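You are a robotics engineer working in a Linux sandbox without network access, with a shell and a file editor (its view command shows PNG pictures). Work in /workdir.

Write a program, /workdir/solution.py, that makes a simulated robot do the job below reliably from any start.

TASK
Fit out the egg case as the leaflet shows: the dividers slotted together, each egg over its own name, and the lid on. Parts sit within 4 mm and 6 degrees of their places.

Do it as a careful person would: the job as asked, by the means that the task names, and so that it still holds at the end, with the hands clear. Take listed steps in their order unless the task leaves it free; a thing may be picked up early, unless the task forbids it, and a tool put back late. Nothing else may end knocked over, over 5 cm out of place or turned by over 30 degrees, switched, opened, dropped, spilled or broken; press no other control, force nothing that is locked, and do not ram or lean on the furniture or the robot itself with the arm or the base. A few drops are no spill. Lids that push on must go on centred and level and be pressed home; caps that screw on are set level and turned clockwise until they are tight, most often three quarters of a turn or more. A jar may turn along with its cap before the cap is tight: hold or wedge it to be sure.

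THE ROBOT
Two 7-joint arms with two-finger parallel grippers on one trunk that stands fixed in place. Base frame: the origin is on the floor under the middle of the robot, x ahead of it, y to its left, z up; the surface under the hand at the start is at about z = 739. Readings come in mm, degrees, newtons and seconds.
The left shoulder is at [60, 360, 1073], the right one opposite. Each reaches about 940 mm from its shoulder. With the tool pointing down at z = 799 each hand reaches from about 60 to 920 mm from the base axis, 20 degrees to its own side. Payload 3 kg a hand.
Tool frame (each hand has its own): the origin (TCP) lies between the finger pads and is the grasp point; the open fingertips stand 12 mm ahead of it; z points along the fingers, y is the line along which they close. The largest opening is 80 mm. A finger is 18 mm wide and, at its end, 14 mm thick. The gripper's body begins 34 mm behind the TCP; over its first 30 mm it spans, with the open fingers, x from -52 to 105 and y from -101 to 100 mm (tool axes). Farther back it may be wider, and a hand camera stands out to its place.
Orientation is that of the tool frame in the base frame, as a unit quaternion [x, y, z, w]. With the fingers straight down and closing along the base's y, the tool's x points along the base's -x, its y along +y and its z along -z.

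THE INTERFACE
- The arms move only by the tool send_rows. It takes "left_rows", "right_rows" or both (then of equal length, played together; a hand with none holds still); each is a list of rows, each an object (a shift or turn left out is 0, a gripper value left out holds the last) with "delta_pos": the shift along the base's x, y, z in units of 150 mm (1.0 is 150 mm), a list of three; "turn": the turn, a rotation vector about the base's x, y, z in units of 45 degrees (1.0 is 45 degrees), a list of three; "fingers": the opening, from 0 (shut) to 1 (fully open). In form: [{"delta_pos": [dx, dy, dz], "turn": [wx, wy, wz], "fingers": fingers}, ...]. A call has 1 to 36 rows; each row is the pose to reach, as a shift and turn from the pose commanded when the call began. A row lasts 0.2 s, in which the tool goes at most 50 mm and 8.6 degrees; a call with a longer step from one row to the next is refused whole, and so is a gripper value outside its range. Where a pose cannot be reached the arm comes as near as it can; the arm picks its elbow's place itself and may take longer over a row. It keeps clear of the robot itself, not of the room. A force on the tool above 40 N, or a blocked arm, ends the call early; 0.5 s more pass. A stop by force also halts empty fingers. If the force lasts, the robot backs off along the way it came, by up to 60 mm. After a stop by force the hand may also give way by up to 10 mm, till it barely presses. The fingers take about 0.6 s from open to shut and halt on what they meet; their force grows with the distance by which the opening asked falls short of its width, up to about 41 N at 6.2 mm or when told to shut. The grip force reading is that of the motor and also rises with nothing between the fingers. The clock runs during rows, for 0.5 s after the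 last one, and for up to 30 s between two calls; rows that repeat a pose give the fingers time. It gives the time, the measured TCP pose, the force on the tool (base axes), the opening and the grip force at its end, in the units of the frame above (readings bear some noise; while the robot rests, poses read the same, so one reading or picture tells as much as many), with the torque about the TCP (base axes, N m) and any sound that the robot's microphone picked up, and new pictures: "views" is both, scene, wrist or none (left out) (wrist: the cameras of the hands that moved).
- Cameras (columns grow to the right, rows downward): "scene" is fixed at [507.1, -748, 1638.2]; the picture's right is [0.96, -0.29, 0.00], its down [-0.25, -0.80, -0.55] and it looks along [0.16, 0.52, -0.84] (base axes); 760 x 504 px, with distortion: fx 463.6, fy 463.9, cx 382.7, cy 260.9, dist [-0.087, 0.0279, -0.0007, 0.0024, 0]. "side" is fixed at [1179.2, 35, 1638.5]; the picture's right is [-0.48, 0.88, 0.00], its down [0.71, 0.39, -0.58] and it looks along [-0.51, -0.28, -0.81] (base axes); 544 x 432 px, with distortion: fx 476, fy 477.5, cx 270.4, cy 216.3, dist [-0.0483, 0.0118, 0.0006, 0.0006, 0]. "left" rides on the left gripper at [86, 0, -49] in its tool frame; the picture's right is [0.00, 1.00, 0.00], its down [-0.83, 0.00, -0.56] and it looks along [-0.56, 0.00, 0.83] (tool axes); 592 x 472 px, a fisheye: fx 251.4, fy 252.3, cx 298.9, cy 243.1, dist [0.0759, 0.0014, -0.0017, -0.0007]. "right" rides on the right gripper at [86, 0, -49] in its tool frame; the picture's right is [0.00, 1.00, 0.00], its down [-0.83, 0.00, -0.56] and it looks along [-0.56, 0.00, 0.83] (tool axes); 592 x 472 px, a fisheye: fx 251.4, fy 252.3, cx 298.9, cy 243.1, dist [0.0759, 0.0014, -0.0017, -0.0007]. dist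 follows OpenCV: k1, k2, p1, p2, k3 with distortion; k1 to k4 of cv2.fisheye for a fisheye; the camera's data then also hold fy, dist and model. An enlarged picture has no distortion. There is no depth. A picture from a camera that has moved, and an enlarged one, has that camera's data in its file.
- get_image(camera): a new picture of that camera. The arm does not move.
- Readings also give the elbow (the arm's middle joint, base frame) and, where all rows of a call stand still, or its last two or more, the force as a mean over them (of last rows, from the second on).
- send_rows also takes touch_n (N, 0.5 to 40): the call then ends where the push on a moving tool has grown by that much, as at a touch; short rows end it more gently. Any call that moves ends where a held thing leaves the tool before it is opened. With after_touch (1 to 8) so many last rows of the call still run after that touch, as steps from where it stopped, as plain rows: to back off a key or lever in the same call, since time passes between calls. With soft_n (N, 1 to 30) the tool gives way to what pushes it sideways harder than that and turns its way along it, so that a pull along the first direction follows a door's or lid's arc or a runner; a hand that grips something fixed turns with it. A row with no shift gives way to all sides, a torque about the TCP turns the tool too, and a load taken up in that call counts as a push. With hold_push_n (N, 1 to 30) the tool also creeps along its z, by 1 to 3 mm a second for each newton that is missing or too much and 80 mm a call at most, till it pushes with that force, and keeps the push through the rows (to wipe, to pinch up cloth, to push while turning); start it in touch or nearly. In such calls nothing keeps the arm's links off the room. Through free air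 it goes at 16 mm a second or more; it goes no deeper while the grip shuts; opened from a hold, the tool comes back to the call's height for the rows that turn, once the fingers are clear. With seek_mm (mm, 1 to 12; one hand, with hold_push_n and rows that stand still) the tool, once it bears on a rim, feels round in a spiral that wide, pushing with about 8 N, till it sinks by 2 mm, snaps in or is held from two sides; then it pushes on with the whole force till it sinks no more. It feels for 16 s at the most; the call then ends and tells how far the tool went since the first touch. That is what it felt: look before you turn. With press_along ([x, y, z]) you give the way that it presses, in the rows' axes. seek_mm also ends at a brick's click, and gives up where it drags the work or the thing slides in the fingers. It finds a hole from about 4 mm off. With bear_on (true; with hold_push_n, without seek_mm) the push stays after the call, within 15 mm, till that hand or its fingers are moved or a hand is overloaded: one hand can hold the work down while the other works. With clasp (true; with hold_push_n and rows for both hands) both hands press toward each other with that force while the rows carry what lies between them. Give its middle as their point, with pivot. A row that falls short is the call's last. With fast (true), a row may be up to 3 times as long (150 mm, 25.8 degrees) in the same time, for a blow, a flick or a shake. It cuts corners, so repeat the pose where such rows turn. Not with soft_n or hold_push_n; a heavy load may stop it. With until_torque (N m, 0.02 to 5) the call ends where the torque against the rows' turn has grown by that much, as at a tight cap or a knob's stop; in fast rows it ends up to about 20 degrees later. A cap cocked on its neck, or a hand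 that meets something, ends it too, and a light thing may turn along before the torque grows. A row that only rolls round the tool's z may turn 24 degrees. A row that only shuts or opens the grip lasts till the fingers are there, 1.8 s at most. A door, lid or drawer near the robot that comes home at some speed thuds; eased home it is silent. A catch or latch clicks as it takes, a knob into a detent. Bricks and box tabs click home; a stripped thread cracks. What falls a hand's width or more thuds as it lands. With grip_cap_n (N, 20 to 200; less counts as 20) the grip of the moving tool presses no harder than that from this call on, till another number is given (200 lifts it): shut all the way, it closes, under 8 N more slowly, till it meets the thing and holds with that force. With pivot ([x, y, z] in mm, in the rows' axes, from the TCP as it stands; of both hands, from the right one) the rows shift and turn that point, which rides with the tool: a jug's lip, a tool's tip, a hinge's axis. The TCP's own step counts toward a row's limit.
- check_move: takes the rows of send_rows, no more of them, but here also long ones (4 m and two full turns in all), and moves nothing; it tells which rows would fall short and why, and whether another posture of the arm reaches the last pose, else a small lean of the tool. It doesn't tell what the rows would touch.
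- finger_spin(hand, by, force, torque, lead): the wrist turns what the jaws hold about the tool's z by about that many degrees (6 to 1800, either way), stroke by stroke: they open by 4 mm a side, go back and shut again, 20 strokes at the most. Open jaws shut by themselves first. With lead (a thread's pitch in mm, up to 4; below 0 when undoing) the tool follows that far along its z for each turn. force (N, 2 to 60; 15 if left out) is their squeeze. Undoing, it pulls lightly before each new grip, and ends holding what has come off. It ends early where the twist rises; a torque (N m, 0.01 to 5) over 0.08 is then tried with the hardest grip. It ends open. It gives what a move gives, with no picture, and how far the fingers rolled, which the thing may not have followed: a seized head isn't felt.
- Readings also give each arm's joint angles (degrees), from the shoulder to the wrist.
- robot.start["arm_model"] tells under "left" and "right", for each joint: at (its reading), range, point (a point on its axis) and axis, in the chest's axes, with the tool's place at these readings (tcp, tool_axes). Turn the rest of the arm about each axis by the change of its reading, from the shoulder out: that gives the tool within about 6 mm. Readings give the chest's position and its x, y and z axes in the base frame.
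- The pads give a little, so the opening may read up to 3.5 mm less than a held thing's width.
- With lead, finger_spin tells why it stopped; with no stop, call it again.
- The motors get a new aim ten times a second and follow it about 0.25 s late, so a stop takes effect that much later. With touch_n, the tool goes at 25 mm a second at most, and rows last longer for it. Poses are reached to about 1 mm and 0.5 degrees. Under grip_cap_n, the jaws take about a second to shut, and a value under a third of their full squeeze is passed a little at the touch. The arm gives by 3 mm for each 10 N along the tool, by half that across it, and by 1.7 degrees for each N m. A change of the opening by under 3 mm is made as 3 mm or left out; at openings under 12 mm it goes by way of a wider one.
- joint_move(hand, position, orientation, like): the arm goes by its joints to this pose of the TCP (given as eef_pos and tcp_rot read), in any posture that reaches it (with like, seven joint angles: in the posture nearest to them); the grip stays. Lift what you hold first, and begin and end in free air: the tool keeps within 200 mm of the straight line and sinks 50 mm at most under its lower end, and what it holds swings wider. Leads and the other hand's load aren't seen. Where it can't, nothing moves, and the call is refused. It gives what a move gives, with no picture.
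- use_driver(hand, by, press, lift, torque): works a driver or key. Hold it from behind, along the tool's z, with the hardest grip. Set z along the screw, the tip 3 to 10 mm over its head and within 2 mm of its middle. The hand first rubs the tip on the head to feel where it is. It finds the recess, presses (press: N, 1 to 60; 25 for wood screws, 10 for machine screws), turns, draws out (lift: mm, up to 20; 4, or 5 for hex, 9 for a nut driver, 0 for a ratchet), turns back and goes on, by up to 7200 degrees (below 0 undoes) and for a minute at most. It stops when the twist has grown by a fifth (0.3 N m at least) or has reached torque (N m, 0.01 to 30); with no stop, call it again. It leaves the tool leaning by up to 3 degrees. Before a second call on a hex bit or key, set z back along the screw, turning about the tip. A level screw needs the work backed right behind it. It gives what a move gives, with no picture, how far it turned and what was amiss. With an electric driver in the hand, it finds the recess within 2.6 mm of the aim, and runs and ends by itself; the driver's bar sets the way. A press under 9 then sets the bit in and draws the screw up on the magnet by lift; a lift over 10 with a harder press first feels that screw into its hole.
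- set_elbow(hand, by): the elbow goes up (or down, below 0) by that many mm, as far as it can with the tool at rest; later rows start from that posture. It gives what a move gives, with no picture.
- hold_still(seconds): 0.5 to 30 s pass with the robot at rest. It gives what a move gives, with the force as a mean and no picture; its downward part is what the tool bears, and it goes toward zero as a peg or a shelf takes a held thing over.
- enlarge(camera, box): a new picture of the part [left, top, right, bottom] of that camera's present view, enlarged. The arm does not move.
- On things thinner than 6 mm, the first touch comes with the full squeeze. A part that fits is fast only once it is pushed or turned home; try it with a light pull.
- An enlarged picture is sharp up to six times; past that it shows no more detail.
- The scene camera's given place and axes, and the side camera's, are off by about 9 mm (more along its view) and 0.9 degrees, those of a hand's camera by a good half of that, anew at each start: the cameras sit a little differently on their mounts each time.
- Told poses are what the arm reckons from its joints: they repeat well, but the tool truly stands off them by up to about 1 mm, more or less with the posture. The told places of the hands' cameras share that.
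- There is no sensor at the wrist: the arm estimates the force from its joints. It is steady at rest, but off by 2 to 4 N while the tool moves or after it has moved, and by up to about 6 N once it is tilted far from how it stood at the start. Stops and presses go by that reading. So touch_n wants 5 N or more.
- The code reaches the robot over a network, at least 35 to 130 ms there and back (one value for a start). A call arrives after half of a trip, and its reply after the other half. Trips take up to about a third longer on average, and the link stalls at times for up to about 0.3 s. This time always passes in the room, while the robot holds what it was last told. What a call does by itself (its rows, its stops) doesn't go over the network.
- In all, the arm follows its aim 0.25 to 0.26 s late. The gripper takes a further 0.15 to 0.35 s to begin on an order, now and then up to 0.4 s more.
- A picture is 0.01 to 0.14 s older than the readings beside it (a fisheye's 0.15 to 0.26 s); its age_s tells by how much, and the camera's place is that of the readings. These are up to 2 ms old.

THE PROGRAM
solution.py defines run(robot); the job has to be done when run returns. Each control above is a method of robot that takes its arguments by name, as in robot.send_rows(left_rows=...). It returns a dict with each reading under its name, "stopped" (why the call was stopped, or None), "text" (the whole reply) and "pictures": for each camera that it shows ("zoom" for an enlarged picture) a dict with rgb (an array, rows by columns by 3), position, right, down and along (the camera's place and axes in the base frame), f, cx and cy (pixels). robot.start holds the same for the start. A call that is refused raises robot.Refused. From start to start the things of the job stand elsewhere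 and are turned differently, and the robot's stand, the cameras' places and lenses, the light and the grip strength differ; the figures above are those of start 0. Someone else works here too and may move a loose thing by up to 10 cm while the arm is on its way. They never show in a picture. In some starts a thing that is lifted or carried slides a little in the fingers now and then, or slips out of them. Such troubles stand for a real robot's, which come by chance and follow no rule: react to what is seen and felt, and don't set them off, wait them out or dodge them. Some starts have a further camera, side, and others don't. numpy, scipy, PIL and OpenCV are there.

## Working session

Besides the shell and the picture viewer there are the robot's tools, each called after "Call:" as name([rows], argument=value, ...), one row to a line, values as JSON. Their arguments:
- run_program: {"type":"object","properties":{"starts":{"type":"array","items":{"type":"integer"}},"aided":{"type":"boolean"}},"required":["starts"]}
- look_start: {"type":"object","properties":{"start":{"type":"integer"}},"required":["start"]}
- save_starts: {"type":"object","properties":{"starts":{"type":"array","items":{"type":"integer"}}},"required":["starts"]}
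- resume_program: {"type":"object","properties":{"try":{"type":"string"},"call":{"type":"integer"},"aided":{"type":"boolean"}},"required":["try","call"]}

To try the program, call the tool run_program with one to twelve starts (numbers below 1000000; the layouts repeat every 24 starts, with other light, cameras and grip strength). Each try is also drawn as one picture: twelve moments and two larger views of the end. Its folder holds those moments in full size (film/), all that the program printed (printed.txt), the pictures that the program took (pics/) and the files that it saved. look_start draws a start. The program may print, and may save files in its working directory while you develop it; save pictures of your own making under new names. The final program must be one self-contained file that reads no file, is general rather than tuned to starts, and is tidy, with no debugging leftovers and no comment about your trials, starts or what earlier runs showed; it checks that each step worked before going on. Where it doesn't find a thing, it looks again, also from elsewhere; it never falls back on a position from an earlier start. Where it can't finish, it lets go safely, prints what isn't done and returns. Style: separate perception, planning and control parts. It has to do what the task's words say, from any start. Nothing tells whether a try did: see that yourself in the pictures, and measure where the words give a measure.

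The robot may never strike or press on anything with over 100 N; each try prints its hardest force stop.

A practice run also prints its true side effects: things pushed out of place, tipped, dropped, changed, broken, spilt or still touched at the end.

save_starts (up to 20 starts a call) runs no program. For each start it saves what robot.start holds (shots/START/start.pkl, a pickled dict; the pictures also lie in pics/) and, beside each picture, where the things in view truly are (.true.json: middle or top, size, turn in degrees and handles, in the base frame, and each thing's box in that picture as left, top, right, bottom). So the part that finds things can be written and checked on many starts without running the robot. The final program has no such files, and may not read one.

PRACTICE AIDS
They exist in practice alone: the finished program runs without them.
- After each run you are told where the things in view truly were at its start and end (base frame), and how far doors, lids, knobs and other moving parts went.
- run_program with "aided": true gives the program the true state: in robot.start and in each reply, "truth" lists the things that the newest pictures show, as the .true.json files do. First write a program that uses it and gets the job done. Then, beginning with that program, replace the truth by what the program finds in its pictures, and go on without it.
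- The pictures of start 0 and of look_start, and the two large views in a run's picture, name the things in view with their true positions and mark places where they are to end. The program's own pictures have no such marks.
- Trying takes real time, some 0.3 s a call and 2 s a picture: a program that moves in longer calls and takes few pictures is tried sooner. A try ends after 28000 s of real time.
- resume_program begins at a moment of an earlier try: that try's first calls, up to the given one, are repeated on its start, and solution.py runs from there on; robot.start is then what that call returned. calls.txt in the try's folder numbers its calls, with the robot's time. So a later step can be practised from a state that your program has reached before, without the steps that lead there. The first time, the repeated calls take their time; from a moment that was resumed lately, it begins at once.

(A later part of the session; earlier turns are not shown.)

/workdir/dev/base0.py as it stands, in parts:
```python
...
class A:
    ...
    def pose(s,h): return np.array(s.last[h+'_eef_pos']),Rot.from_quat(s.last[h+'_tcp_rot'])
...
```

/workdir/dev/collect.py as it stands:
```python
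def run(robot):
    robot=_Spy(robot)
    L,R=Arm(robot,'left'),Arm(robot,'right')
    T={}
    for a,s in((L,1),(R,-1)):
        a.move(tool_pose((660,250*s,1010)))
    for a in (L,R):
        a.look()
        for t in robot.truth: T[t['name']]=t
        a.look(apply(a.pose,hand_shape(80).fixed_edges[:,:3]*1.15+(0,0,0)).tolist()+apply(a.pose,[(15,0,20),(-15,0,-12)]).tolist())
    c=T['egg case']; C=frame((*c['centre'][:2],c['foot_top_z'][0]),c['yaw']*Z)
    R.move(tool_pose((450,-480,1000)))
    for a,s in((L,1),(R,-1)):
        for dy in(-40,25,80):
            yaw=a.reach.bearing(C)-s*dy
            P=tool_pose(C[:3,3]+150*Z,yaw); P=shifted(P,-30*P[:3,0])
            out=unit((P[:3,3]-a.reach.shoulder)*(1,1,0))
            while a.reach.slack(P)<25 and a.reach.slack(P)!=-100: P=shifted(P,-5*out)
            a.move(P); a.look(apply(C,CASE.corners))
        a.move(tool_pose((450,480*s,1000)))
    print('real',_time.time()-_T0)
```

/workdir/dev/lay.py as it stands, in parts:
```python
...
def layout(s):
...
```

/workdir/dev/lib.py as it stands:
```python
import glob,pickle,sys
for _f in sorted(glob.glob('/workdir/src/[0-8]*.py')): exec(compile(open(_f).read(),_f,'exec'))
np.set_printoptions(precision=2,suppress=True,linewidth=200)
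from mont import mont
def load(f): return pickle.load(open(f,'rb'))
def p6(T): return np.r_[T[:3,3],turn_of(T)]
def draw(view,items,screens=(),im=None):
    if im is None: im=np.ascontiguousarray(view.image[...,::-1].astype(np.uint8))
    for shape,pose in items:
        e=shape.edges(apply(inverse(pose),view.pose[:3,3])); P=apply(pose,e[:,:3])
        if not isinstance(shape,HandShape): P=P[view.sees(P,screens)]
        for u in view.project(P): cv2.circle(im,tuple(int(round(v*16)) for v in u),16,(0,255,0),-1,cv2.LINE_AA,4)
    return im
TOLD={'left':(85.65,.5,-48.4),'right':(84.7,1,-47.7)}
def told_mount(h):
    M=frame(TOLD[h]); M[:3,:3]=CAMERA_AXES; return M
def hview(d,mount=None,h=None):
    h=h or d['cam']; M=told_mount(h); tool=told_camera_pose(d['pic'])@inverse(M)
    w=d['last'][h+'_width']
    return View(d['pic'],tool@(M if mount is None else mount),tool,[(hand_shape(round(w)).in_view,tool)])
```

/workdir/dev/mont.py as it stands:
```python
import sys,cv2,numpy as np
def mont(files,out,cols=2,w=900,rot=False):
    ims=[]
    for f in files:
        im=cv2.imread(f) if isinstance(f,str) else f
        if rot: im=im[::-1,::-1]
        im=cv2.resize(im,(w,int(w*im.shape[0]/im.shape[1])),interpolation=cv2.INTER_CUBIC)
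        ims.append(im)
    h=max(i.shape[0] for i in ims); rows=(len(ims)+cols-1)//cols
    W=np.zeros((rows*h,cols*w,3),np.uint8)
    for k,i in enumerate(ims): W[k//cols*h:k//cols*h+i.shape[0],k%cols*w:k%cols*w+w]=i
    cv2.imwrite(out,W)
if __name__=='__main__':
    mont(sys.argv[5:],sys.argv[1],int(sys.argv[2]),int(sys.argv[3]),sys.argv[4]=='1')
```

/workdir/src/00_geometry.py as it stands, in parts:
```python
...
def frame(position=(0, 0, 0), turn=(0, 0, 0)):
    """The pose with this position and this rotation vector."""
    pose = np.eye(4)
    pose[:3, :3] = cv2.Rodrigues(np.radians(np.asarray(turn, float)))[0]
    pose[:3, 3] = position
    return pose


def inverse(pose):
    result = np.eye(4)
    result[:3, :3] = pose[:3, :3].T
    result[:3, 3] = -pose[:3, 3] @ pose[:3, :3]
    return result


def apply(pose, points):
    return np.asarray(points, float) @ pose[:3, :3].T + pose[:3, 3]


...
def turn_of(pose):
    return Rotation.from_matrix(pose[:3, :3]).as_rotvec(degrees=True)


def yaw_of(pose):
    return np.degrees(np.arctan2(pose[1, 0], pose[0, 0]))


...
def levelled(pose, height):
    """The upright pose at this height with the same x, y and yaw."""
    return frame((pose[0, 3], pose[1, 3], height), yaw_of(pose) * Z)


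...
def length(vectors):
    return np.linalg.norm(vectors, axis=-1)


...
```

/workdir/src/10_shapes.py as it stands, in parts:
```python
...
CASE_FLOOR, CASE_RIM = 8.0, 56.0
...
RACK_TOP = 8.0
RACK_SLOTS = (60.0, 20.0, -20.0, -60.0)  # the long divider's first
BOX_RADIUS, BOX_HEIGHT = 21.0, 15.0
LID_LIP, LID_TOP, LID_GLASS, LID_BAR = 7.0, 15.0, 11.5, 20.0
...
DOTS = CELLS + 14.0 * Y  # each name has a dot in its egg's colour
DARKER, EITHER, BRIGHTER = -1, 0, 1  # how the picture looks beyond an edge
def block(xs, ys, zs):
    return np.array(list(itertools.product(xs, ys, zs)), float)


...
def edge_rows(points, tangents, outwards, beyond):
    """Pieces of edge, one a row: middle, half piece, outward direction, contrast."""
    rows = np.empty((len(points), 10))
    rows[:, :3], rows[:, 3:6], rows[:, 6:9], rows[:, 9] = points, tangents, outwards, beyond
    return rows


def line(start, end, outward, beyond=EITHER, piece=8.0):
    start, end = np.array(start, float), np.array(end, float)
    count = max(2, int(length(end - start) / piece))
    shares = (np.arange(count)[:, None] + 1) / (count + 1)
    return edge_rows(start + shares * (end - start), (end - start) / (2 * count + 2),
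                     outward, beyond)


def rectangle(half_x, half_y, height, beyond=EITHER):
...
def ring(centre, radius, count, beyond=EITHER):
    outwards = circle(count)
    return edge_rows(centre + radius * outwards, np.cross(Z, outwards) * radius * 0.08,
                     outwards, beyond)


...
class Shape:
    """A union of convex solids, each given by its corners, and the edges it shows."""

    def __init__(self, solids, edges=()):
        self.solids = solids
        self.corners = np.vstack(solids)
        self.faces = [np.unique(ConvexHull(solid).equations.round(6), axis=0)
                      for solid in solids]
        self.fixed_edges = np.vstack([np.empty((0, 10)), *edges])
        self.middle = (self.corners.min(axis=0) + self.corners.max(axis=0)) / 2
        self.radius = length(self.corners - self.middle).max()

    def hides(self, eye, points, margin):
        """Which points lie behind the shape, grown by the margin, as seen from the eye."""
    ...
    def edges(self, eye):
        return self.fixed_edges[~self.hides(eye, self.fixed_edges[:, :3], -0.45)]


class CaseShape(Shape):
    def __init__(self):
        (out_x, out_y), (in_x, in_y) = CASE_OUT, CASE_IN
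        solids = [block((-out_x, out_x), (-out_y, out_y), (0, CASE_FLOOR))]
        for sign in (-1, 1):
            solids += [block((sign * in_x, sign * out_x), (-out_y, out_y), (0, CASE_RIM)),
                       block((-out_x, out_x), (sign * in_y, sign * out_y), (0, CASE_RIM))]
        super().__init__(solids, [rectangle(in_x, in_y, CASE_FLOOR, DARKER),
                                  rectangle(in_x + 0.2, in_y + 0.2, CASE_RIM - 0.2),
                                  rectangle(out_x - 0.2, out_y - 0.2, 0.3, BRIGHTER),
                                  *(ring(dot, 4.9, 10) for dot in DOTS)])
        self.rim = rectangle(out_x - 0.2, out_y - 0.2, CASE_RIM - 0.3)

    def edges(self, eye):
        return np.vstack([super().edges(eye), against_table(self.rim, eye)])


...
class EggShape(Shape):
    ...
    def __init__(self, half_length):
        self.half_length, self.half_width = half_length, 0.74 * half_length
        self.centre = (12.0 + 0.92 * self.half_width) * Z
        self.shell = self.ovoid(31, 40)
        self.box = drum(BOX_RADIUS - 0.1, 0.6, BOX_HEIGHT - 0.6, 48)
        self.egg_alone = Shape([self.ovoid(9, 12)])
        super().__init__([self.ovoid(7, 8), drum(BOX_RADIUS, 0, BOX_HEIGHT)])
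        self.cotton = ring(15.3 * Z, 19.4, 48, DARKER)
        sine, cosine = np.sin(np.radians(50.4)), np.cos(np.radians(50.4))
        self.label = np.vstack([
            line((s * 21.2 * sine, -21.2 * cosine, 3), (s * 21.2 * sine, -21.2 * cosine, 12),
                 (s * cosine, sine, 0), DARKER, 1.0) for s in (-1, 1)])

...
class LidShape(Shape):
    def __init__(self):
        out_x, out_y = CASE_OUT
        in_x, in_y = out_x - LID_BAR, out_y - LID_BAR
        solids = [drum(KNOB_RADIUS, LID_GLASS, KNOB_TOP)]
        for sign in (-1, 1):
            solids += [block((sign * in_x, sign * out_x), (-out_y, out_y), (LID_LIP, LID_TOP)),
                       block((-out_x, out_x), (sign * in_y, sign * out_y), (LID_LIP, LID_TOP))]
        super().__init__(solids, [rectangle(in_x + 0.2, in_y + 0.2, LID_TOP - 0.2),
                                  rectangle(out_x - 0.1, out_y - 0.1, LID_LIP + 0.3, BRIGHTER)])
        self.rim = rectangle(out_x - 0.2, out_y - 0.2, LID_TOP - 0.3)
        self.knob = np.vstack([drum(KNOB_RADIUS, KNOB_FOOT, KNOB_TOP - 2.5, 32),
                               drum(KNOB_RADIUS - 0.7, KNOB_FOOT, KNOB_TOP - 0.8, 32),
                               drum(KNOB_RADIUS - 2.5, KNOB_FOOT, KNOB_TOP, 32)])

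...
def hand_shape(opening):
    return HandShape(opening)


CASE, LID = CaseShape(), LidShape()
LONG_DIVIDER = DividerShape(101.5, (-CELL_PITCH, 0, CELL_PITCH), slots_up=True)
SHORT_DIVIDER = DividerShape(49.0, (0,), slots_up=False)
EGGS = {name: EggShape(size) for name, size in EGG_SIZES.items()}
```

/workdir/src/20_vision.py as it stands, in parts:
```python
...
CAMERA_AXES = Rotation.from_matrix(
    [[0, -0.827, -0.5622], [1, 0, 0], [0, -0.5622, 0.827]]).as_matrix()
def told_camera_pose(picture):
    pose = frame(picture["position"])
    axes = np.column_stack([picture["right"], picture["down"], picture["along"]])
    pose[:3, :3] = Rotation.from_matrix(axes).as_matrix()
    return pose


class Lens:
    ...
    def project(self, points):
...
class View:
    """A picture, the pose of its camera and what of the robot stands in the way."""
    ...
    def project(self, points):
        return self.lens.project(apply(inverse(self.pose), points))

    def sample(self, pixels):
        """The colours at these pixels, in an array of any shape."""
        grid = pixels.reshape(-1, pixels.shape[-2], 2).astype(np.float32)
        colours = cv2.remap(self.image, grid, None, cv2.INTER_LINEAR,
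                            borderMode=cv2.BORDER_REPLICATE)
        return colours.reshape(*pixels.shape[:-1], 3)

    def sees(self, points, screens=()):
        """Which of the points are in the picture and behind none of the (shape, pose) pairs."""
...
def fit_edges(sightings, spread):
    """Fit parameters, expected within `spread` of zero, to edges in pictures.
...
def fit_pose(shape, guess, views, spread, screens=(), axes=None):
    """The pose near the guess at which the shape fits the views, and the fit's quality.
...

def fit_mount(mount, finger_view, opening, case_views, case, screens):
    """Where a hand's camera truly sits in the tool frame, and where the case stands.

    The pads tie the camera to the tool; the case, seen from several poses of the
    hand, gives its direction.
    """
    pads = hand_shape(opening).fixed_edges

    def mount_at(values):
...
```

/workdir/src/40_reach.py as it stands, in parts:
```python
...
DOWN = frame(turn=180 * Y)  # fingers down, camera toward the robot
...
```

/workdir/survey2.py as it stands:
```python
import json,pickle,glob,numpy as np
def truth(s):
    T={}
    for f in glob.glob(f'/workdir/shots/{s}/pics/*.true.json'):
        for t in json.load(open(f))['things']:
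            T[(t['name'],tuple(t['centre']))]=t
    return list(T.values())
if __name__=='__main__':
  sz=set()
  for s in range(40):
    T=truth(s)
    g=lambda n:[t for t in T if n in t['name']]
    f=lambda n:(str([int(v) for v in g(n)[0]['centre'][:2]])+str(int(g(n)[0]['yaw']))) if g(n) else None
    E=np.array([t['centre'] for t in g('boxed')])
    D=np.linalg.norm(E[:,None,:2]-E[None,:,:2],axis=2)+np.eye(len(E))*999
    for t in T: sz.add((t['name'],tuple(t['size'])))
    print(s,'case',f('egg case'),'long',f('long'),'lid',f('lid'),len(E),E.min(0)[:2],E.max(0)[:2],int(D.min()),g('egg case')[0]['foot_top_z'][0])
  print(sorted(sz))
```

```bash
cd /workdir && python3 - <<'E'
import re
p='src/10_shapes.py'; s=open(p).read()
s=s.replace('''    def __init__(self, solids, edges=()):
        self.solids = solids
''','''    def __init__(self, solids, edges=(), rim=()):
        self.solids = solids
''')
s=s.replace('''        self.fixed_edges = np.vstack([np.empty((0, 10)), *edges])
''','''        self.fixed_edges = np.vstack([np.empty((0, 10)), *edges])
        self.rim = np.vstack([np.empty((0, 10)), *rim])
        known = np.vstack([self.fixed_edges, self.rim])
        self.level_edges = known[np.abs(known[:, 5]) < 1e-6]
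''')
s=s.replace('''                                  *(ring(dot, 4.9, 10) for dot in DOTS)])
        self.rim = rectangle(out_x - 0.2, out_y - 0.2, CASE_RIM - 0.3)
''','''                                  *(ring(dot, 4.9, 10) for dot in DOTS)],
                         [rectangle(out_x - 0.2, out_y - 0.2, CASE_RIM - 0.3)])
''')
s=s.replace('''LID_LIP + 0.3, BRIGHTER)])
        self.rim = rectangle(out_x - 0.2, out_y - 0.2, LID_TOP - 0.3)
''','''LID_LIP + 0.3, BRIGHTER)],
                         [rectangle(out_x - 0.2, out_y - 0.2, LID_TOP - 0.3)])
''')
s=s.replace("self.level_edges = known[np.abs(known[:, 5]) < 1e-6]","self.from_above = known[length(known[:, 3:5]) > 2]  # the long level edges")
s=s.replace('''        self.cotton = ring(15.3 * Z, 19.4, 48, DARKER)
''','''        self.cotton = ring(15.3 * Z, 19.4, 48, DARKER)
        self.from_above = np.vstack([self.cotton[::2], ring(0 * Z, BOX_RADIUS, 24, BRIGHTER),
                                     ring(BOX_HEIGHT * Z, BOX_RADIUS + 1, 24, BRIGHTER)])
''')
s=s.replace('''CASE, LID = CaseShape(), LidShape()
''','''CASE, LID = CaseShape(), LidShape()
RACK = Shape([block((-95, 95), (-75, 75), (0, RACK_TOP)),
              block((-82, 82), (52, 68), (0, 17)), block((-40, 40), (-68, 28), (0, 17))],
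             [rectangle(95, 75, RACK_TOP)])
LEAFLET = Shape([np.vstack([block((-210, 210), (-96, 96), (0,)),
                            block((-210, 210), (43,), (265,))])],
                [line((-210, -96, 2), (210, -96, 2), -Y),
                 *(line((x, -96, 2), (x, -54, 80), x * X) for x in (-210, 210))])
''')
open(p,'w').write(s)
E
cat > src/25_search.py <<'E'

# =============================================================================
# Perception: searching the table
# =============================================================================

class PlanView:
    """The edges of a view, laid out on level planes as if seen from straight above."""
    CORNER, SIZE, CELL, DIRECTIONS = np.array([340.0, -780.0]), (200, 390), 4.0, 24

    def __init__(self, view, table):
        self.view, self.table, self.layers = view, table, {}

    def layer(self, height):
        """For each direction, how clearly it gets brighter that way near each cell."""
        if height not in self.layers:
            cells = np.moveaxis(np.mgrid[:2 * self.SIZE[0], :2 * self.SIZE[1], :1], 0, -1)[:, :, 0]
            points = cells * self.CELL / 2 + (*self.CORNER, self.table + height)
            plan = np.log(self.view.sample(self.view.project(points)) + 15)
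            plan = cv2.GaussianBlur(plan, None, 0.7)
            along_x, along_y = np.gradient(plan, axis=(0, 1))
            slopes = along_x + 1j * along_y
            slope = np.take_along_axis(slopes, np.abs(slopes).argmax(axis=2)[..., None], 2)[..., 0]
            clear = np.abs(slope) ** 2 / (np.abs(slope) ** 2 + 0.035 ** 2)
            heading = np.angle(slope)
            self.layers[height] = []
            for angle in np.arange(self.DIRECTIONS, dtype=np.float32) * 2 * np.pi / self.DIRECTIONS:
                answer = cv2.dilate(clear * np.exp(14 * (np.cos(heading - angle) - 1)), None)
                self.layers[height].append(cv2.GaussianBlur(answer, None, 1.0)[::2, ::2])
        return self.layers[height]

    def match(self, edges, yaw):
        """How well level edges, turned by the yaw, fit with their origin at each cell."""
        turned = frame(turn=yaw * Z)
        cells = np.rint(apply(turned, edges[:, :3]) / self.CELL).astype(int)
        outward = apply(turned, edges[:, 6:9])
        ways = np.rint(np.arctan2(outward[:, 1], outward[:, 0]) / (2 * np.pi) * self.DIRECTIONS)
        pad = np.abs(cells[:, :2]).max() + 1
        total = np.zeros(np.add(self.SIZE, 2 * pad), np.float32)
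        for (x, y, z), way, beyond in zip(cells, ways.astype(int), edges[:, 9]):
            layer = self.layer(z // 2 * 2 * self.CELL)
            brighter = layer[way % self.DIRECTIONS]
            darker = layer[(way + self.DIRECTIONS // 2) % self.DIRECTIONS]
            total[pad - x:-pad - x, pad - y:-pad - y] += (
                brighter if beyond > 0 else darker if beyond < 0 else np.maximum(brighter, darker))
        return total[pad:-pad, pad:-pad] / len(edges)

    def candidates(self, edges, yaws, count, apart):
        """The best (score, pose) pairs for a thing that stands on the table."""
        scores = np.array([self.match(edges, yaw) for yaw in yaws])
        best = scores.max(axis=0)
        peaks = np.argwhere(best == ndimage.maximum_filter(best, int(2 * apart / self.CELL) | 1))
        peaks = sorted(map(tuple, peaks), key=lambda cell: -best[cell])[:count]
        return [(best[cell], frame((*(self.CORNER + self.CELL * np.array(cell)), self.table),
                                   yaws[scores[(..., *cell)].argmax()] * Z)) for cell in peaks]
E
cat >> dev/lib.py <<'E'
def views(run):
    out=[]
    with open(f'/workdir/runs/{run}/views.pkl','rb') as f:
        while True:
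            try: d=pickle.load(f)
            except EOFError: break
            d['file']=f'/workdir/runs/{run}/v{d["n"]:04d}.jpg'; out.append(d)
    return out
def nominal():
    M=frame((86,0,-49)); M[:3,:3]=CAMERA_AXES; return M
def mkview(d,mount=None):
    p=dict(d['pic']); p['rgb']=cv2.imread(d['file'])[...,::-1]; h=d['cam']
    tool=frame(d['last'][h+'_eef_pos']); tool[:3,:3]=told_camera_pose(p)[:3,:3]@CAMERA_AXES.T
    if mount is None: mount=d['state']['mount'][h] if d.get('state') else nominal()
    return View(p,tool@mount,tool,[(hand_shape(round(d['last'][h+'_width'])).in_view,tool)])
def tpose(t): return frame((*t['centre'][:2],t['foot_top_z'][0]),t['yaw']*Z)
E
cat > dev/t3.py <<'E'
from lib import *
from lay import layout
import time
def moved(e,T): return edge_rows(apply(T,e[:,:3]),e[:,3:6]@T[:3,:3].T,e[:,6:9]@T[:3,:3].T,e[:,9])
top=lambda e:e[e[:,2]>20]
full=np.vstack([RACK.from_above]+[moved(top(s.from_above),frame((0,y,8))) for s,y in zip([LONG_DIVIDER]+[SHORT_DIVIDER]*3,RACK_SLOTS)])
for s in [1,2,3,5,6,8,9,11,12,13,14,15]:
    D=views(f'007_start{s}'); L=layout(s); t=time.time(); z=L['case']['foot_top_z'][0]
    for d in(D[0],D[2]):
        v=mkview(d); o=f'{s} {d["cam"][0]} '
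        P=PlanView(v,740)
        for k,e,yaws in(('case',CASE.from_above,np.arange(-180,0,3)),('lid',LID.from_above,np.arange(-180,0,3)),('rack',full,np.arange(-180,180,4)),('leaflet',LEAFLET.fixed_edges,np.arange(-140,-40,2))):
            if d['cam']=='left' and k in('lid','rack'): continue
            c=P.candidates(e,yaws,2,30)
            err=p6(inverse(tpose(L[k]))@c[0][1])[[0,1,5]].round() if k in L else p6(c[0][1])[[0,1,5]].round()
            o+=f'{k} {c[0][0]:.2f}/{c[1][0]:.2f} {err.astype(int)} '
        if d['cam']=='left':
            c=P.candidates(EGGS['dove'].from_above,[0],14,20)
            E=np.array([L[k]['centre'][:2] for k in EGGS])
            o+=' '.join(f'{a:.2f}:{length(E-p[:2,3]).min():.0f}' for a,p in c)
        print(o)
print(time.time()-t)
E
cd dev && python3 t3.py
```

```text
1 l case 0.69/0.45 [-1 -1  0] leaflet 0.69/0.68 [904  -4 -76] 0.70:5 0.70:6 0.64:4 0.62:6 0.56:4 0.56:4 0.55:6 0.46:3 0.34:275 0.32:184 0.31:287 0.31:194 0.31:180 0.30:403
1 r case 0.69/0.46 [-6 13  0] lid 0.88/0.53 [ 0 13  0] rack 0.85/0.75 [4 9 2] leaflet 0.77/0.73 [ 740 -332  -80] 
2 l case 0.75/0.43 [11 -4  0] leaflet 0.74/0.68 [1112  172  -78] 0.73:14 0.68:13 0.68:14 0.67:14 0.61:13 0.59:15 0.50:19 0.48:16 0.38:193 0.35:200 0.34:277 0.33:255 0.33:104 0.31:136
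2 r case 0.60/0.42 [ 21 -14   0] lid 0.74/0.55 [  5 -25  -1] rack 0.74/0.68 [  0 -14   0] leaflet 0.71/0.70 [640 452 -76] 
3 l case 0.67/0.46 [  2 -12  -1] leaflet 0.76/0.69 [1012    4  -98] 0.72:8 0.63:7 0.61:13 0.59:13 0.59:12 0.51:12 0.51:7 0.44:12 0.38:453 0.37:452 0.36:136 0.36:224 0.35:92 0.34:445
3 r case 0.65/0.45 [16 -3  2] lid 0.84/0.64 [ 2 -9  1] rack 0.82/0.69 [ 0 -2 -2] leaflet 0.74/0.70 [1016    4  -96] 
5 l case 0.71/0.44 [12  5  0] leaflet 0.73/0.69 [1060   68 -102] 0.70:4 0.68:5 0.61:6 0.60:5 0.60:6 0.52:8 0.52:10 0.48:7 0.39:112 0.36:73 0.33:93 0.32:245 0.31:319 0.30:190
5 r case 0.70/0.47 [-8 19  0] lid 0.76/0.59 [-6 13 -1] rack 0.85/0.63 [-2  5  2] leaflet 0.76/0.72 [ 676 -484  -88] 
6 l case 0.64/0.43 [ 0 -6  1] leaflet 0.68/0.68 [640 204 -78] 0.73:5 0.73:7 0.68:7 0.66:14 0.66:8 0.65:12 0.56:13 0.55:9 0.42:431 0.39:311 0.39:227 0.38:345 0.37:160 0.37:246
6 r case 0.66/0.39 [12 -1  1] lid 0.84/0.56 [ 1 -7 -1] rack 0.80/0.65 [ 1 -5  2] leaflet 0.76/0.73 [ 740 -296  -78] 
8 l case 0.72/0.41 [1 3 0] leaflet 0.71/0.70 [816  64 -80] 0.73:3 0.67:1 0.63:0 0.60:1 0.59:3 0.56:1 0.52:3 0.50:2 0.36:163 0.35:335 0.34:242 0.34:166 0.32:234 0.32:67
8 r case 0.66/0.46 [-2  7  0] lid 0.83/0.54 [ 5  5 -1] rack 0.87/0.75 [ 4  3 -2] leaflet 0.76/0.72 [660  -8 -76] 
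9 l case 0.69/0.47 [ 2 -3  0] leaflet 0.74/0.72 [856  76 -64] 0.68:2 0.67:3 0.58:3 0.56:3 0.55:3 0.52:6 0.49:5 0.49:6 0.36:253 0.35:292 0.35:260 0.33:306 0.33:305 0.32:99
9 r case 0.72/0.47 [ 4 -8  0] lid 0.87/0.59 [  2 -11   2] rack 0.86/0.66 [ 6 -9 -2] leaflet 0.75/0.73 [652 -16 -76] 
11 l case 0.64/0.49 [ 4 11  1] leaflet 0.76/0.71 [1128  164  -90] 0.72:5 0.70:6 0.67:9 0.61:7 0.55:9 0.55:11 0.55:7 0.50:22 0.41:277 0.36:316 0.36:142 0.35:92 0.33:305 0.31:99
11 r case 0.68/0.43 [16 -2 -2] lid 0.82/0.54 [11 -4  0] rack 0.80/0.71 [10 -3  1] leaflet 0.77/0.74 [ 752 -328  -78] 
12 l case 0.70/0.41 [-4  0 -2] leaflet 0.69/0.67 [592 364 -78] 0.61:7 0.60:8 0.58:6 0.57:9 0.57:10 0.55:5 0.50:6 0.47:3 0.38:104 0.36:185 0.36:299 0.35:219 0.34:154 0.34:134
12 r case 0.61/0.45 [-16  -4   1] lid 0.79/0.55 [ 3 11  1] rack 0.72/0.64 [-9  2  1] leaflet 0.74/0.73 [1092  200  -74] 
13 l case 0.72/0.40 [-7  4 -1] leaflet 0.69/0.69 [984 160 -82] 0.76:7 0.74:1 0.73:3 0.69:4 0.60:4 0.59:6 0.58:4 0.56:3 0.40:157 0.39:238 0.39:177 0.38:153 0.33:101 0.33:150
13 r case 0.73/0.42 [ 3 -9 -1] lid 0.80/0.65 [  1 -10   1] rack 0.81/0.66 [-5 -6  1] leaflet 0.71/0.69 [ 692 -420  -84] 
14 l case 0.68/0.44 [10  3  3] leaflet 0.70/0.68 [1088  128  -96] 0.60:9 0.60:4 0.56:3 0.55:8 0.53:3 0.52:4 0.51:4 0.48:1 0.29:110 0.29:293 0.29:303 0.29:212 0.27:87 0.27:254
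14 r case 0.66/0.43 [ 2 -2  0] lid 0.86/0.51 [-3  1  1] rack 0.85/0.69 [1 0 1] leaflet 0.71/0.69 [ 712 -316  -80] 
15 l case 0.70/0.47 [ 5 -8  0] leaflet 0.74/0.73 [1080    0  -96] 0.71:9 0.69:10 0.64:8 0.62:8 0.59:9 0.57:9 0.52:9 0.49:12 0.37:297 0.35:182 0.33:105 0.33:201 0.33:433 0.32:79
15 r case 0.72/0.43 [ 1 -7  0] lid 0.87/0.61 [ -3 -11   1] rack 0.83/0.70 [ 0 -6  2] leaflet 0.74/0.73 [648 -72 -92] 
8.222371816635132
```

```bash
cd /workdir/dev && cat > t4.py <<'E'
from lib import *
from lay import layout
ims=[]; M={}
for s in [1,2,3,5,6,8,9,11,12,13,14,15]:
    D=views(f'007_start{s}'); L=layout(s); o=f'{s}'
    tr=[t for t in D[0]['truth'] if t['name']=='egg case'][0]
    for h,i,j in(('left',0,4),('right',2,7)):
        V=[mkview(d) for d in D[j:j+3]]
        g,q0=fit_pose(CASE,levelled(tpose(tr),740),[mkview(D[i])],(9,9,8,0,0,2))
        m,c,q=fit_mount(nominal(),mkview(D[i+1]),80,V,g,[])
        M[s,h]=m
        e=np.array([p6(inverse(c)@fit_pose(CASE,c,[mkview(d,m)],(2,2,1,0,0,1))[0]) for d in D[j:j+3]])
        off=np.array([apply(inverse(v.tool),d['pic']['position']) for v,d in zip(V,D[j:j+3])])
        o+=f' | {h[0]} {p6(m@inverse(nominal())).round(1)} {p6(inverse(tpose(tr))@c)[[0,1,2,5]].round(1)} q{q:.2f} res{np.abs(e).max():.2f} off{np.ptp(off,axis=0).max():.1f}'
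        if s in(2,9,13,3):
            v=mkview(D[i],m); ims.append(draw(v,[(CASE,c),(LID,tpose(L['lid']))]+[(RACK,tpose(L['rack']))]))
    print(o)
pickle.dump(M,open('mounts.pkl','wb'))
mont(ims,'../pics/a.png',4,490,True)
E
python3 t4.py
```

```text
1 | l [-3.5 -2.6 -4.3  0.4  0.3 -0.4] [-0.2 -0.3 -0.6  0.3] q0.80 res0.17 off0.4 | r [ 6.4  0.2  1.4 -0.   0.   0.1] [-0.5  0.2 -0.6  0.4] q0.83 res0.31 off0.6
2 | l [-5.5  7.4  5.1 -0.5 -0.2 -0.1] [-0.1 -0.7 -0.2  0.5] q0.86 res0.22 off0.3 | r [-4.4 -3.3 -6.6 -0.2 -0.7 -0.4] [ 0.5  0.1 -1.1  0.5] q0.83 res0.12 off0.3
3 | l [-3.   3.5 -1.   0.1 -0.2 -0.5] [ 0.4  0.5 -0.1  0.4] q0.82 res0.28 off0.6 | r [-0.6  2.6 -3.9 -0.5  0.3  0. ] [ 0.7  0.6 -0.2  0.4] q0.86 res0.22 off0.6
5 | l [ 3.8 -2.9 -2.3 -0.7  0.4 -0.7] [-0.1  0.2 -0.3 -0.3] q0.84 res0.10 off0.6 | r [ 1.8 -7.5  6.5  0.1  0.2  0.4] [-0.2 -0.2 -1.2 -0.8] q0.85 res0.36 off0.5
6 | l [ 4.9  2.  -7.2  0.2  0.1 -0.2] [ 0.6 -0.1 -0.6  0.2] q0.87 res0.44 off0.5 | r [ 2.7 -0.8  0.6 -0.3 -0.1  0. ] [ 0.   0.2 -0.1 -0. ] q0.83 res0.08 off0.4
8 | l [ 3.5 -1.4 -5.6 -0.3 -0.4 -0.1] [-1.3 -0.7 -0.1 -0.6] q0.83 res0.15 off0.4 | r [ 4.4  4.4 -4.4  0.4 -0.3 -0.3] [-0.1 -0.2 -0.5 -0.5] q0.86 res0.17 off0.4
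9 | l [-0.4 -3.4  6.  -0.6 -0.4 -0.6] [-0.3 -0.  -0.8  0.2] q0.79 res0.08 off0.4 | r [-6.6  3.7  0.8  0.2  0.4  0. ] [ 0.2  0.6 -0.5 -0. ] q0.89 res0.19 off0.5
11 | l [ 3.  -3.9  6.4  0.1  0.1  0.2] [-0.3 -0.5 -0.7 -0.3] q0.84 res0.07 off0.5 | r [ 6.   5.  -5.5 -0.1 -0.3 -0.2] [ 0.1  0.2 -0.8 -0.4] q0.83 res0.23 off0.5
12 | l [ 5.3 -5.6 -8.8 -0.  -0.2 -0.7] [-0.7  0.7  1.4  0. ] q0.77 res0.22 off0.3 | r [-1.5 -5.1  7.3 -0.4  0.   1.1] [ 9.5 -1.4  8.  -1.3] q0.34 res3.03 off0.4
13 | l [ 2.6  1.7 -4.9  0.3  0.7 -0.4] [ 0.4 -0.3  0.  -0.1] q0.87 res0.12 off0.3 | r [-0.1  0.1 -7.6  0.1  0.3 -0.3] [-0.1 -0.3 -0.5  0. ] q0.79 res0.20 off0.3
14 | l [-4.3 -0.7 10.1 -0.3 -0.2  0.1] [ 1.4 -0.6  1.   0.1] q0.79 res0.30 off0.3 | r [ 0.5 -0.9 -1.9 -0.1  0.3  0.5] [-0.6 -0.3  0.9  0.2] q0.79 res0.33 off0.7
15 | l [-3.4  6.7  7.8  0.2 -0.2 -0.4] [ 0.3  0.2 -0.3  0.3] q0.88 res0.12 off0.4 | r [-2.4 -0.  -0.8 -0.5  0.   0.3] [-1.  -0.3 -0.6  0.1] q0.79 res0.42 off0.3
```

View /workdir/pics/a.png

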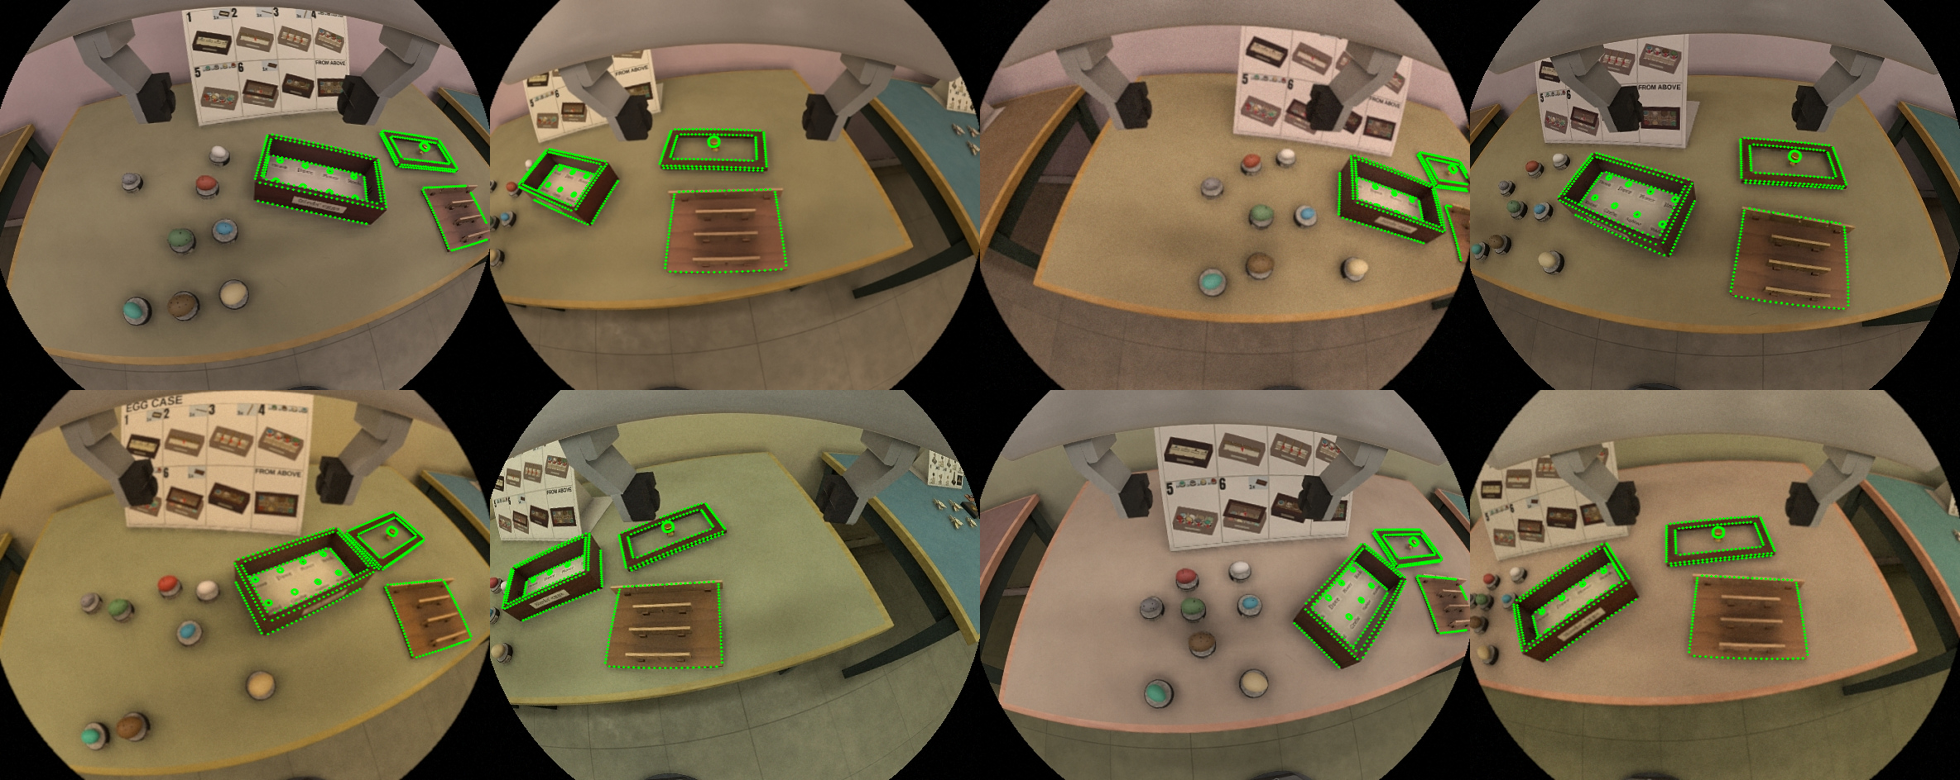

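```bash
cd /workdir/dev && cat > t5.py <<'E'
from lib import *
for s in [1,14]:
    D=views(f'007_start{s}')
    for d in D:
        v=mkview(d); print(s,d['cam'][0],apply(inverse(v.tool),d['pic']['position'])-(86,0,-49),d['pic']['position']-apply(v.tool,(86,0,-49)),round(yaw_of(v.tool@DOWN)),turn_of(frame(turn=Rotation.from_quat(d['last'][d['cam']+'_tcp_rot']).as_rotvec(degrees=True))@inverse(v.tool)),d['last']['chest position'],d['box'],round(d['pic']['f']))
E
python3 t5.py; cat ../runs/007_start1/log.txt | grep -v enl
```

```text
1 l [-0.54  0.49  0.63] [ 0.54  0.49 -0.63] 0 [ 0.07  0.05 -0.02] [-0.1, -0.0, 1072.9] None 251
1 l [-0.54  0.49  0.63] [ 0.54  0.49 -0.63] 0 [ 0.07  0.05 -0.01] [-0.1, -0.0, 1072.9] [135, 286, 461, 412] 351
1 r [-1.25  1.27  1.11] [ 1.25  1.27 -1.11] 0 [ 0.02  0.06 -0.05] [-0.1, -0.0, 1072.9] None 251
1 r [-1.25  1.17  1.11] [ 1.25  1.17 -1.11] 0 [ 0.02  0.06 -0.05] [-0.1, -0.0, 1072.9] [135, 286, 461, 412] 351
1 l [-0.51  0.75  0.65] [ 0.22  0.87 -0.66] 20 [-0.04  0.06 -0.12] [-0.1, -0.0, 1072.9] [90, 117, 452, 307] 322
1 l [-0.2   0.66  0.44] [ 0.61  0.32 -0.44] -45 [0.01 0.1  0.01] [-0.1, -0.0, 1072.9] [191, 26, 496, 353] 310
1 l [-0.09  0.5   0.46] [ 0.48 -0.17 -0.46] -100 [ 0.04  0.01 -0.02] [-0.1, -0.0, 1072.9] [152, 10, 452, 332] 332
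1 r [-1.61  1.13  0.96] [ 1.77  0.86 -0.96] -9 [ 0.02  0.03 -0.02] [-0.1, -0.0, 1072.9] [224, 152, 516, 365] 396
1 r [-1.07  1.21  1.37] [-0.39  1.57 -1.37] 56 [-0.02  0.1  -0.15] [-0.1, -0.0, 1072.9] [105, 147, 385, 380] 425
1 r [-1.53  1.    1.51] [-1.49  1.07 -1.51] 111 [-0.07  0.04 -0.07] [-0.1, -0.0, 1072.9] [60, 29, 266, 336] 223
14 l [-0.32  0.64  0.56] [ 0.32  0.64 -0.56] 0 [0.07 0.03 0.02] [0.2, 0.0, 1073.0] None 251
14 l [-0.32  0.64  0.56] [ 0.32  0.64 -0.56] 0 [0.07 0.03 0.02] [0.2, 0.0, 1073.0] [135, 286, 461, 412] 351
14 r [-1.45  0.74  1.02] [ 1.45  0.74 -1.01] 0 [0.07 0.06 0.05] [0.2, 0.0, 1073.0] None 251
14 r [-1.45  0.74  1.02] [ 1.45  0.74 -1.01] 0 [0.07 0.06 0.05] [0.2, 0.0, 1073.0] [135, 286, 461, 412] 351
14 l [-0.39  0.38  0.59] [ 0.24  0.49 -0.59] 20 [-0.04  0.03  0.03] [0.2, 0.0, 1073.0] [117, 19, 491, 305] 253
14 l [-0.43  0.61  0.65] [ 0.73  0.13 -0.65] -45 [-0.03 -0.04  0.04] [0.2, 0.0, 1073.0] [127, 10, 495, 323] 251
14 l [-0.08  0.32  0.65] [ 0.31 -0.14 -0.65] -100 [ 0.06  0.03 -0.03] [0.2, 0.0, 1073.0] [153, 10, 397, 322] 346
14 r [-1.2   0.79  1.53] [ 1.24  0.7  -1.54] -4 [-0.03  0.05 -0.01] [0.2, 0.0, 1073.0] [165, 138, 514, 311] 342
14 r [-1.86  1.    1.3 ] [ 0.03  2.11 -1.3 ] 61 [0.04 0.01 0.09] [0.2, 0.0, 1073.0] [102, 53, 390, 361] 348
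14 r [-1.2   1.2   1.13] [-1.61  0.55 -1.12] 116 [-0.03 -0.    0.05] [0.2, 0.0, 1073.0] [127, 10, 436, 332] 319
#1 2.6 l 10  [659.7, 249.6, 1009.8] F [0.9, 0.7, -0.3] w 80.1 q [5, 14, 4, 109, -1, 56, 11] 
#2 4.9 r 8  [659.4, -250.2, 1010.6] F [0.4, -1.1, 0.5] w 80.1 q [10, 13, 0, 109, 0, 56, 10] 
#3 get_image {'camera': 'left'}
#5 get_image {'camera': 'right'}
#7 8.4 r 11  [450.1, -479.8, 999.7] F [2.2, -1.4, -0.7] w 80.1 q [-4, -19, -12, 149, -5, 48, -12] 
#8 10.8 l 9  [799.2, 110.5, 896.9] F [0.2, 0.6, -0.2] w 80.1 q [17, 55, 2, 58, -2, 66, 39] 
#10 14.2 l 13  [788.5, 81.9, 897.5] F [1.2, 1.4, -0.5] w 80.1 q [13, 56, 12, 58, -11, 66, -19] 
#12 17.4 l 12  [780.1, 67.0, 896.9] F [0.8, -0.3, -1.1] w 80.1 q [10, 56, 20, 59, -18, 66, -70] 
#14 21.8 l 18  [450.2, 479.9, 1000.0] F [0.5, -0.9, -0.4] w 80.1 q [-20, -18, 3, 149, 1, 48, -18] 
#15 25.9 r 17  [738.2, 25.0, 896.3] F [1.6, -0.8, -2.0] w 80.1 q [26, 55, 5, 58, -4, 66, 40] 
#17 29.3 r 13  [724.9, 49.2, 897.9] F [1.6, -0.2, 0.1] w 80.1 q [23, 56, 15, 57, -13, 67, -18] 
#19 32.5 r 12  [713.9, 61.0, 896.7] F [1.9, -1.4, -0.5] w 80.1 q [19, 57, 23, 58, -21, 67, -69] 
#21 37.1 r 19  [450.2, -480.0, 999.9] F [0.9, -2.1, -1.2] w 80.1 q [-18, -18, 1, 149, 0, 48, -17] 
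```

```bash
cd /workdir/dev && cat > t6.py <<'E'
from lib import *
D=views('007_start12'); tr=[t for t in D[0]['truth'] if t['name']=='egg case'][0]
fv=mkview(D[3]); V=[mkview(d) for d in D[7:10]]
g,q0=fit_pose(CASE,levelled(tpose(tr),740),[mkview(D[2])],(9,9,8,0,0,2)); print(p6(inverse(tpose(tr))@g),q0)
for gg in (g,tpose(tr)):
    m,c,q=fit_mount(nominal(),fv,80,V,gg,[]); print(p6(m@inverse(nominal())),p6(inverse(tpose(tr))@c),q)
fv.pose=fv.tool@m
mont([draw(fv,[(hand_shape(80),fv.tool)])]+[draw(v,[(CASE,c)]) for v in V],'../pics/a.png',4,490,True)
E
python3 t6.py
```

```text
[ 4.42 -5.08 10.66  0.    0.   -0.11] 0.8310674235616896
[-1.52 -5.07  7.28 -0.39  0.    1.15] [ 9.52 -1.37  8.    0.    0.   -1.28] 0.3431369394108382
[-1.53 -5.07  7.26 -0.39  0.01  1.18] [ 9.55 -1.32  8.01  0.    0.   -1.31] 0.3431369394108382
```

View /workdir/pics/a.png

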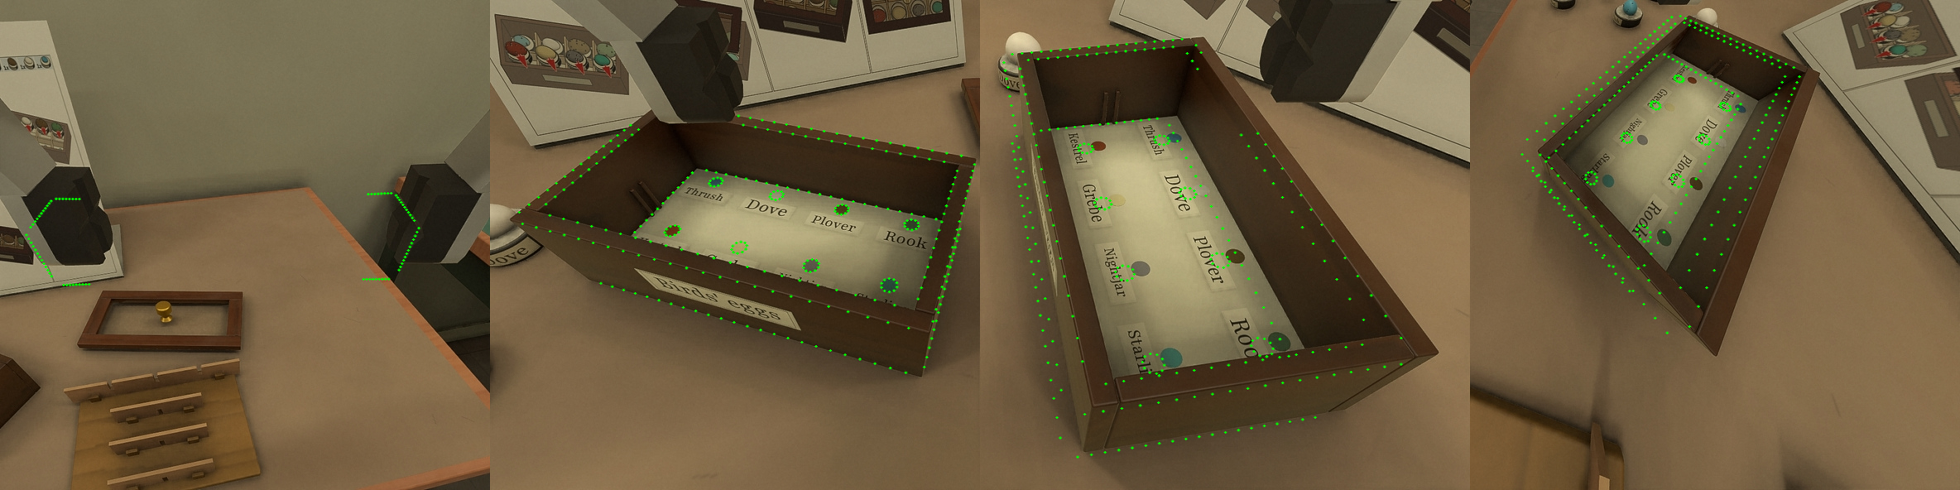

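```bash
cd /workdir && python3 - <<'E'
p='src/20_vision.py'; s=open(p).read()
i=s.index('def fit_mount')
s=s[:i]+'''def fit_mount(mount, finger_view, opening, case_views, case):
    """Where a hand's camera truly sits in the tool frame, and where the empty case stands.

    The pads tie the camera to the tool; the case, seen from several poses of the
    hand, gives its direction.
    """
    pads = hand_shape(opening).fixed_edges

    def mount_at(values):
        return frame(values[:3], values[3:6]) @ mount

    def case_at(values):
        return case @ frame(values[6:9], values[9] * Z)

    def fit_pads(shift):
        offset = np.r_[shift, 0, 0, 0]
        sighting = (finger_view, pads, lambda at: inverse(mount_at(at + offset)))
        values, quality = fit_edges(lambda _: [sighting], (4, 4, 4, 0.4, 0.1, 0.4))
        return values + offset, quality

    def all_seen(values):
        yield finger_view, pads, lambda at: inverse(mount_at(at))
        for view in case_views:
            view.pose = view.tool @ mount_at(values)
            edges = CASE.edges(apply(inverse(case_at(values)), view.pose[:3, 3]))
            yield (view, edges[view.sees(apply(case_at(values), edges[:, :3]))],
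                   lambda at, tool=view.tool: inverse(tool @ mount_at(at)) @ case_at(at))

    values, pad_quality = max(map(fit_pads, block((-4, 4), (-3, 3), (-5, 5))), key=lambda f: f[1])
    mount = mount_at(values)
    case_views[0].pose = case_views[0].tool @ mount
    case, quality = fit_pose(CASE, case, case_views[:1], (8, 8, 8, 0, 0, 3))
    for doubt in (1.5, 0.8, 0.4):
        values, quality = fit_edges(all_seen, doubt * np.repeat((0.4, 0.6, 2, 0.6), (3, 3, 3, 1)))
        mount, case = mount_at(values), case_at(values)
    return mount, case, min(quality, pad_quality)
'''
open(p,'w').write(s)
E
cd dev; sed -i 's/V,g,\[\])/V,g)/' t4.py; python3 t4.py | grep -E "^(12|14) "; cat > t7.py <<'E'
from lib import *
M=load('mounts.pkl'); ims=[]
for s,g in((3,(1012,4,-97)),(5,(1060,68,-102)),(13,(984,160,-82)),(15,(1080,0,-96))):
    D=views(f'007_start{s}'); V=[mkview(D[0],M[s,'left']),mkview(D[2],M[s,'right'])]
    z=[t for t in D[0]['truth'] if t['name']=='egg case'][0]['foot_top_z'][0]; R=[]
    for lean in(15,20,24,27,30,33,36):
        sh=Shape([block((-1,1),(-1,1),(0,1))],[line((-210,-96,2),(210,-96,2),-Y),*(line((x,-96,2),(x,-96+260*np.tan(np.radians(lean)),262),x/210*X) for x in(-210,210))])
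        p,q=max((fit_pose(sh,frame((g[0],g[1]+dy,z),g[2]*Z),V,(12,8,0,0,0,2)) for dy in range(-60,61,20)),key=lambda f:f[1]); R.append((q,lean,p,sh))
    print(s,[(l,round(q,2)) for q,l,_,_ in R]); q,l,p,sh=max(R,key=lambda r:r[0]); print(p6(p)); ims+=[draw(v,[(sh,p)])[230:] for v in V]
mont(ims,'../pics/a.png',4,490,True)
E
python3 t7.py
```

```text
12 | l [ 5.3 -5.6 -8.8 -0.  -0.2 -0.7] [-0.7  0.7  1.4  0. ] q0.77 res0.22 off0.3 | r [ 1.3 -7.1 11.1 -0.6 -0.2 -0.4] [11.1 -6.   5.   0.2] q0.43 res4.09 off0.4
14 | l [-4.3 -0.7 10.1 -0.3 -0.2  0.1] [ 1.4 -0.6  1.   0.1] q0.79 res0.30 off0.3 | r [ 0.5 -0.9 -1.9 -0.1  0.3  0.5] [-0.6 -0.3  0.9  0.2] q0.79 res0.33 off0.7
3 [(15, np.float64(0.62)), (20, np.float64(0.64)), (24, np.float64(0.68)), (27, np.float64(0.77)), (30, np.float64(0.73)), (33, np.float64(0.67)), (36, np.float64(0.64))]
[1025.25    9.35  734.     -0.     -0.    -97.07]
5 [(15, np.float64(0.5)), (20, np.float64(0.51)), (24, np.float64(0.55)), (27, np.float64(0.62)), (30, np.float64(0.79)), (33, np.float64(0.65)), (36, np.float64(0.6))]
[1041.29   67.81  748.     -0.     -0.   -103.17]
13 [(15, np.float64(0.6)), (20, np.float64(0.62)), (24, np.float64(0.71)), (27, np.float64(0.75)), (30, np.float64(0.7)), (33, np.float64(0.67)), (36, np.float64(0.67))]
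[980.54 165.8  737.     0.     0.   -81.83]
15 [(15, np.float64(0.66)), (20, np.float64(0.68)), (24, np.float64(0.74)), (27, np.float64(0.86)), (30, np.float64(0.84)), (33, np.float64(0.77)), (36, np.float64(0.73))]
[1083.1     9.91  736.     -0.     -0.    -94.65]
```

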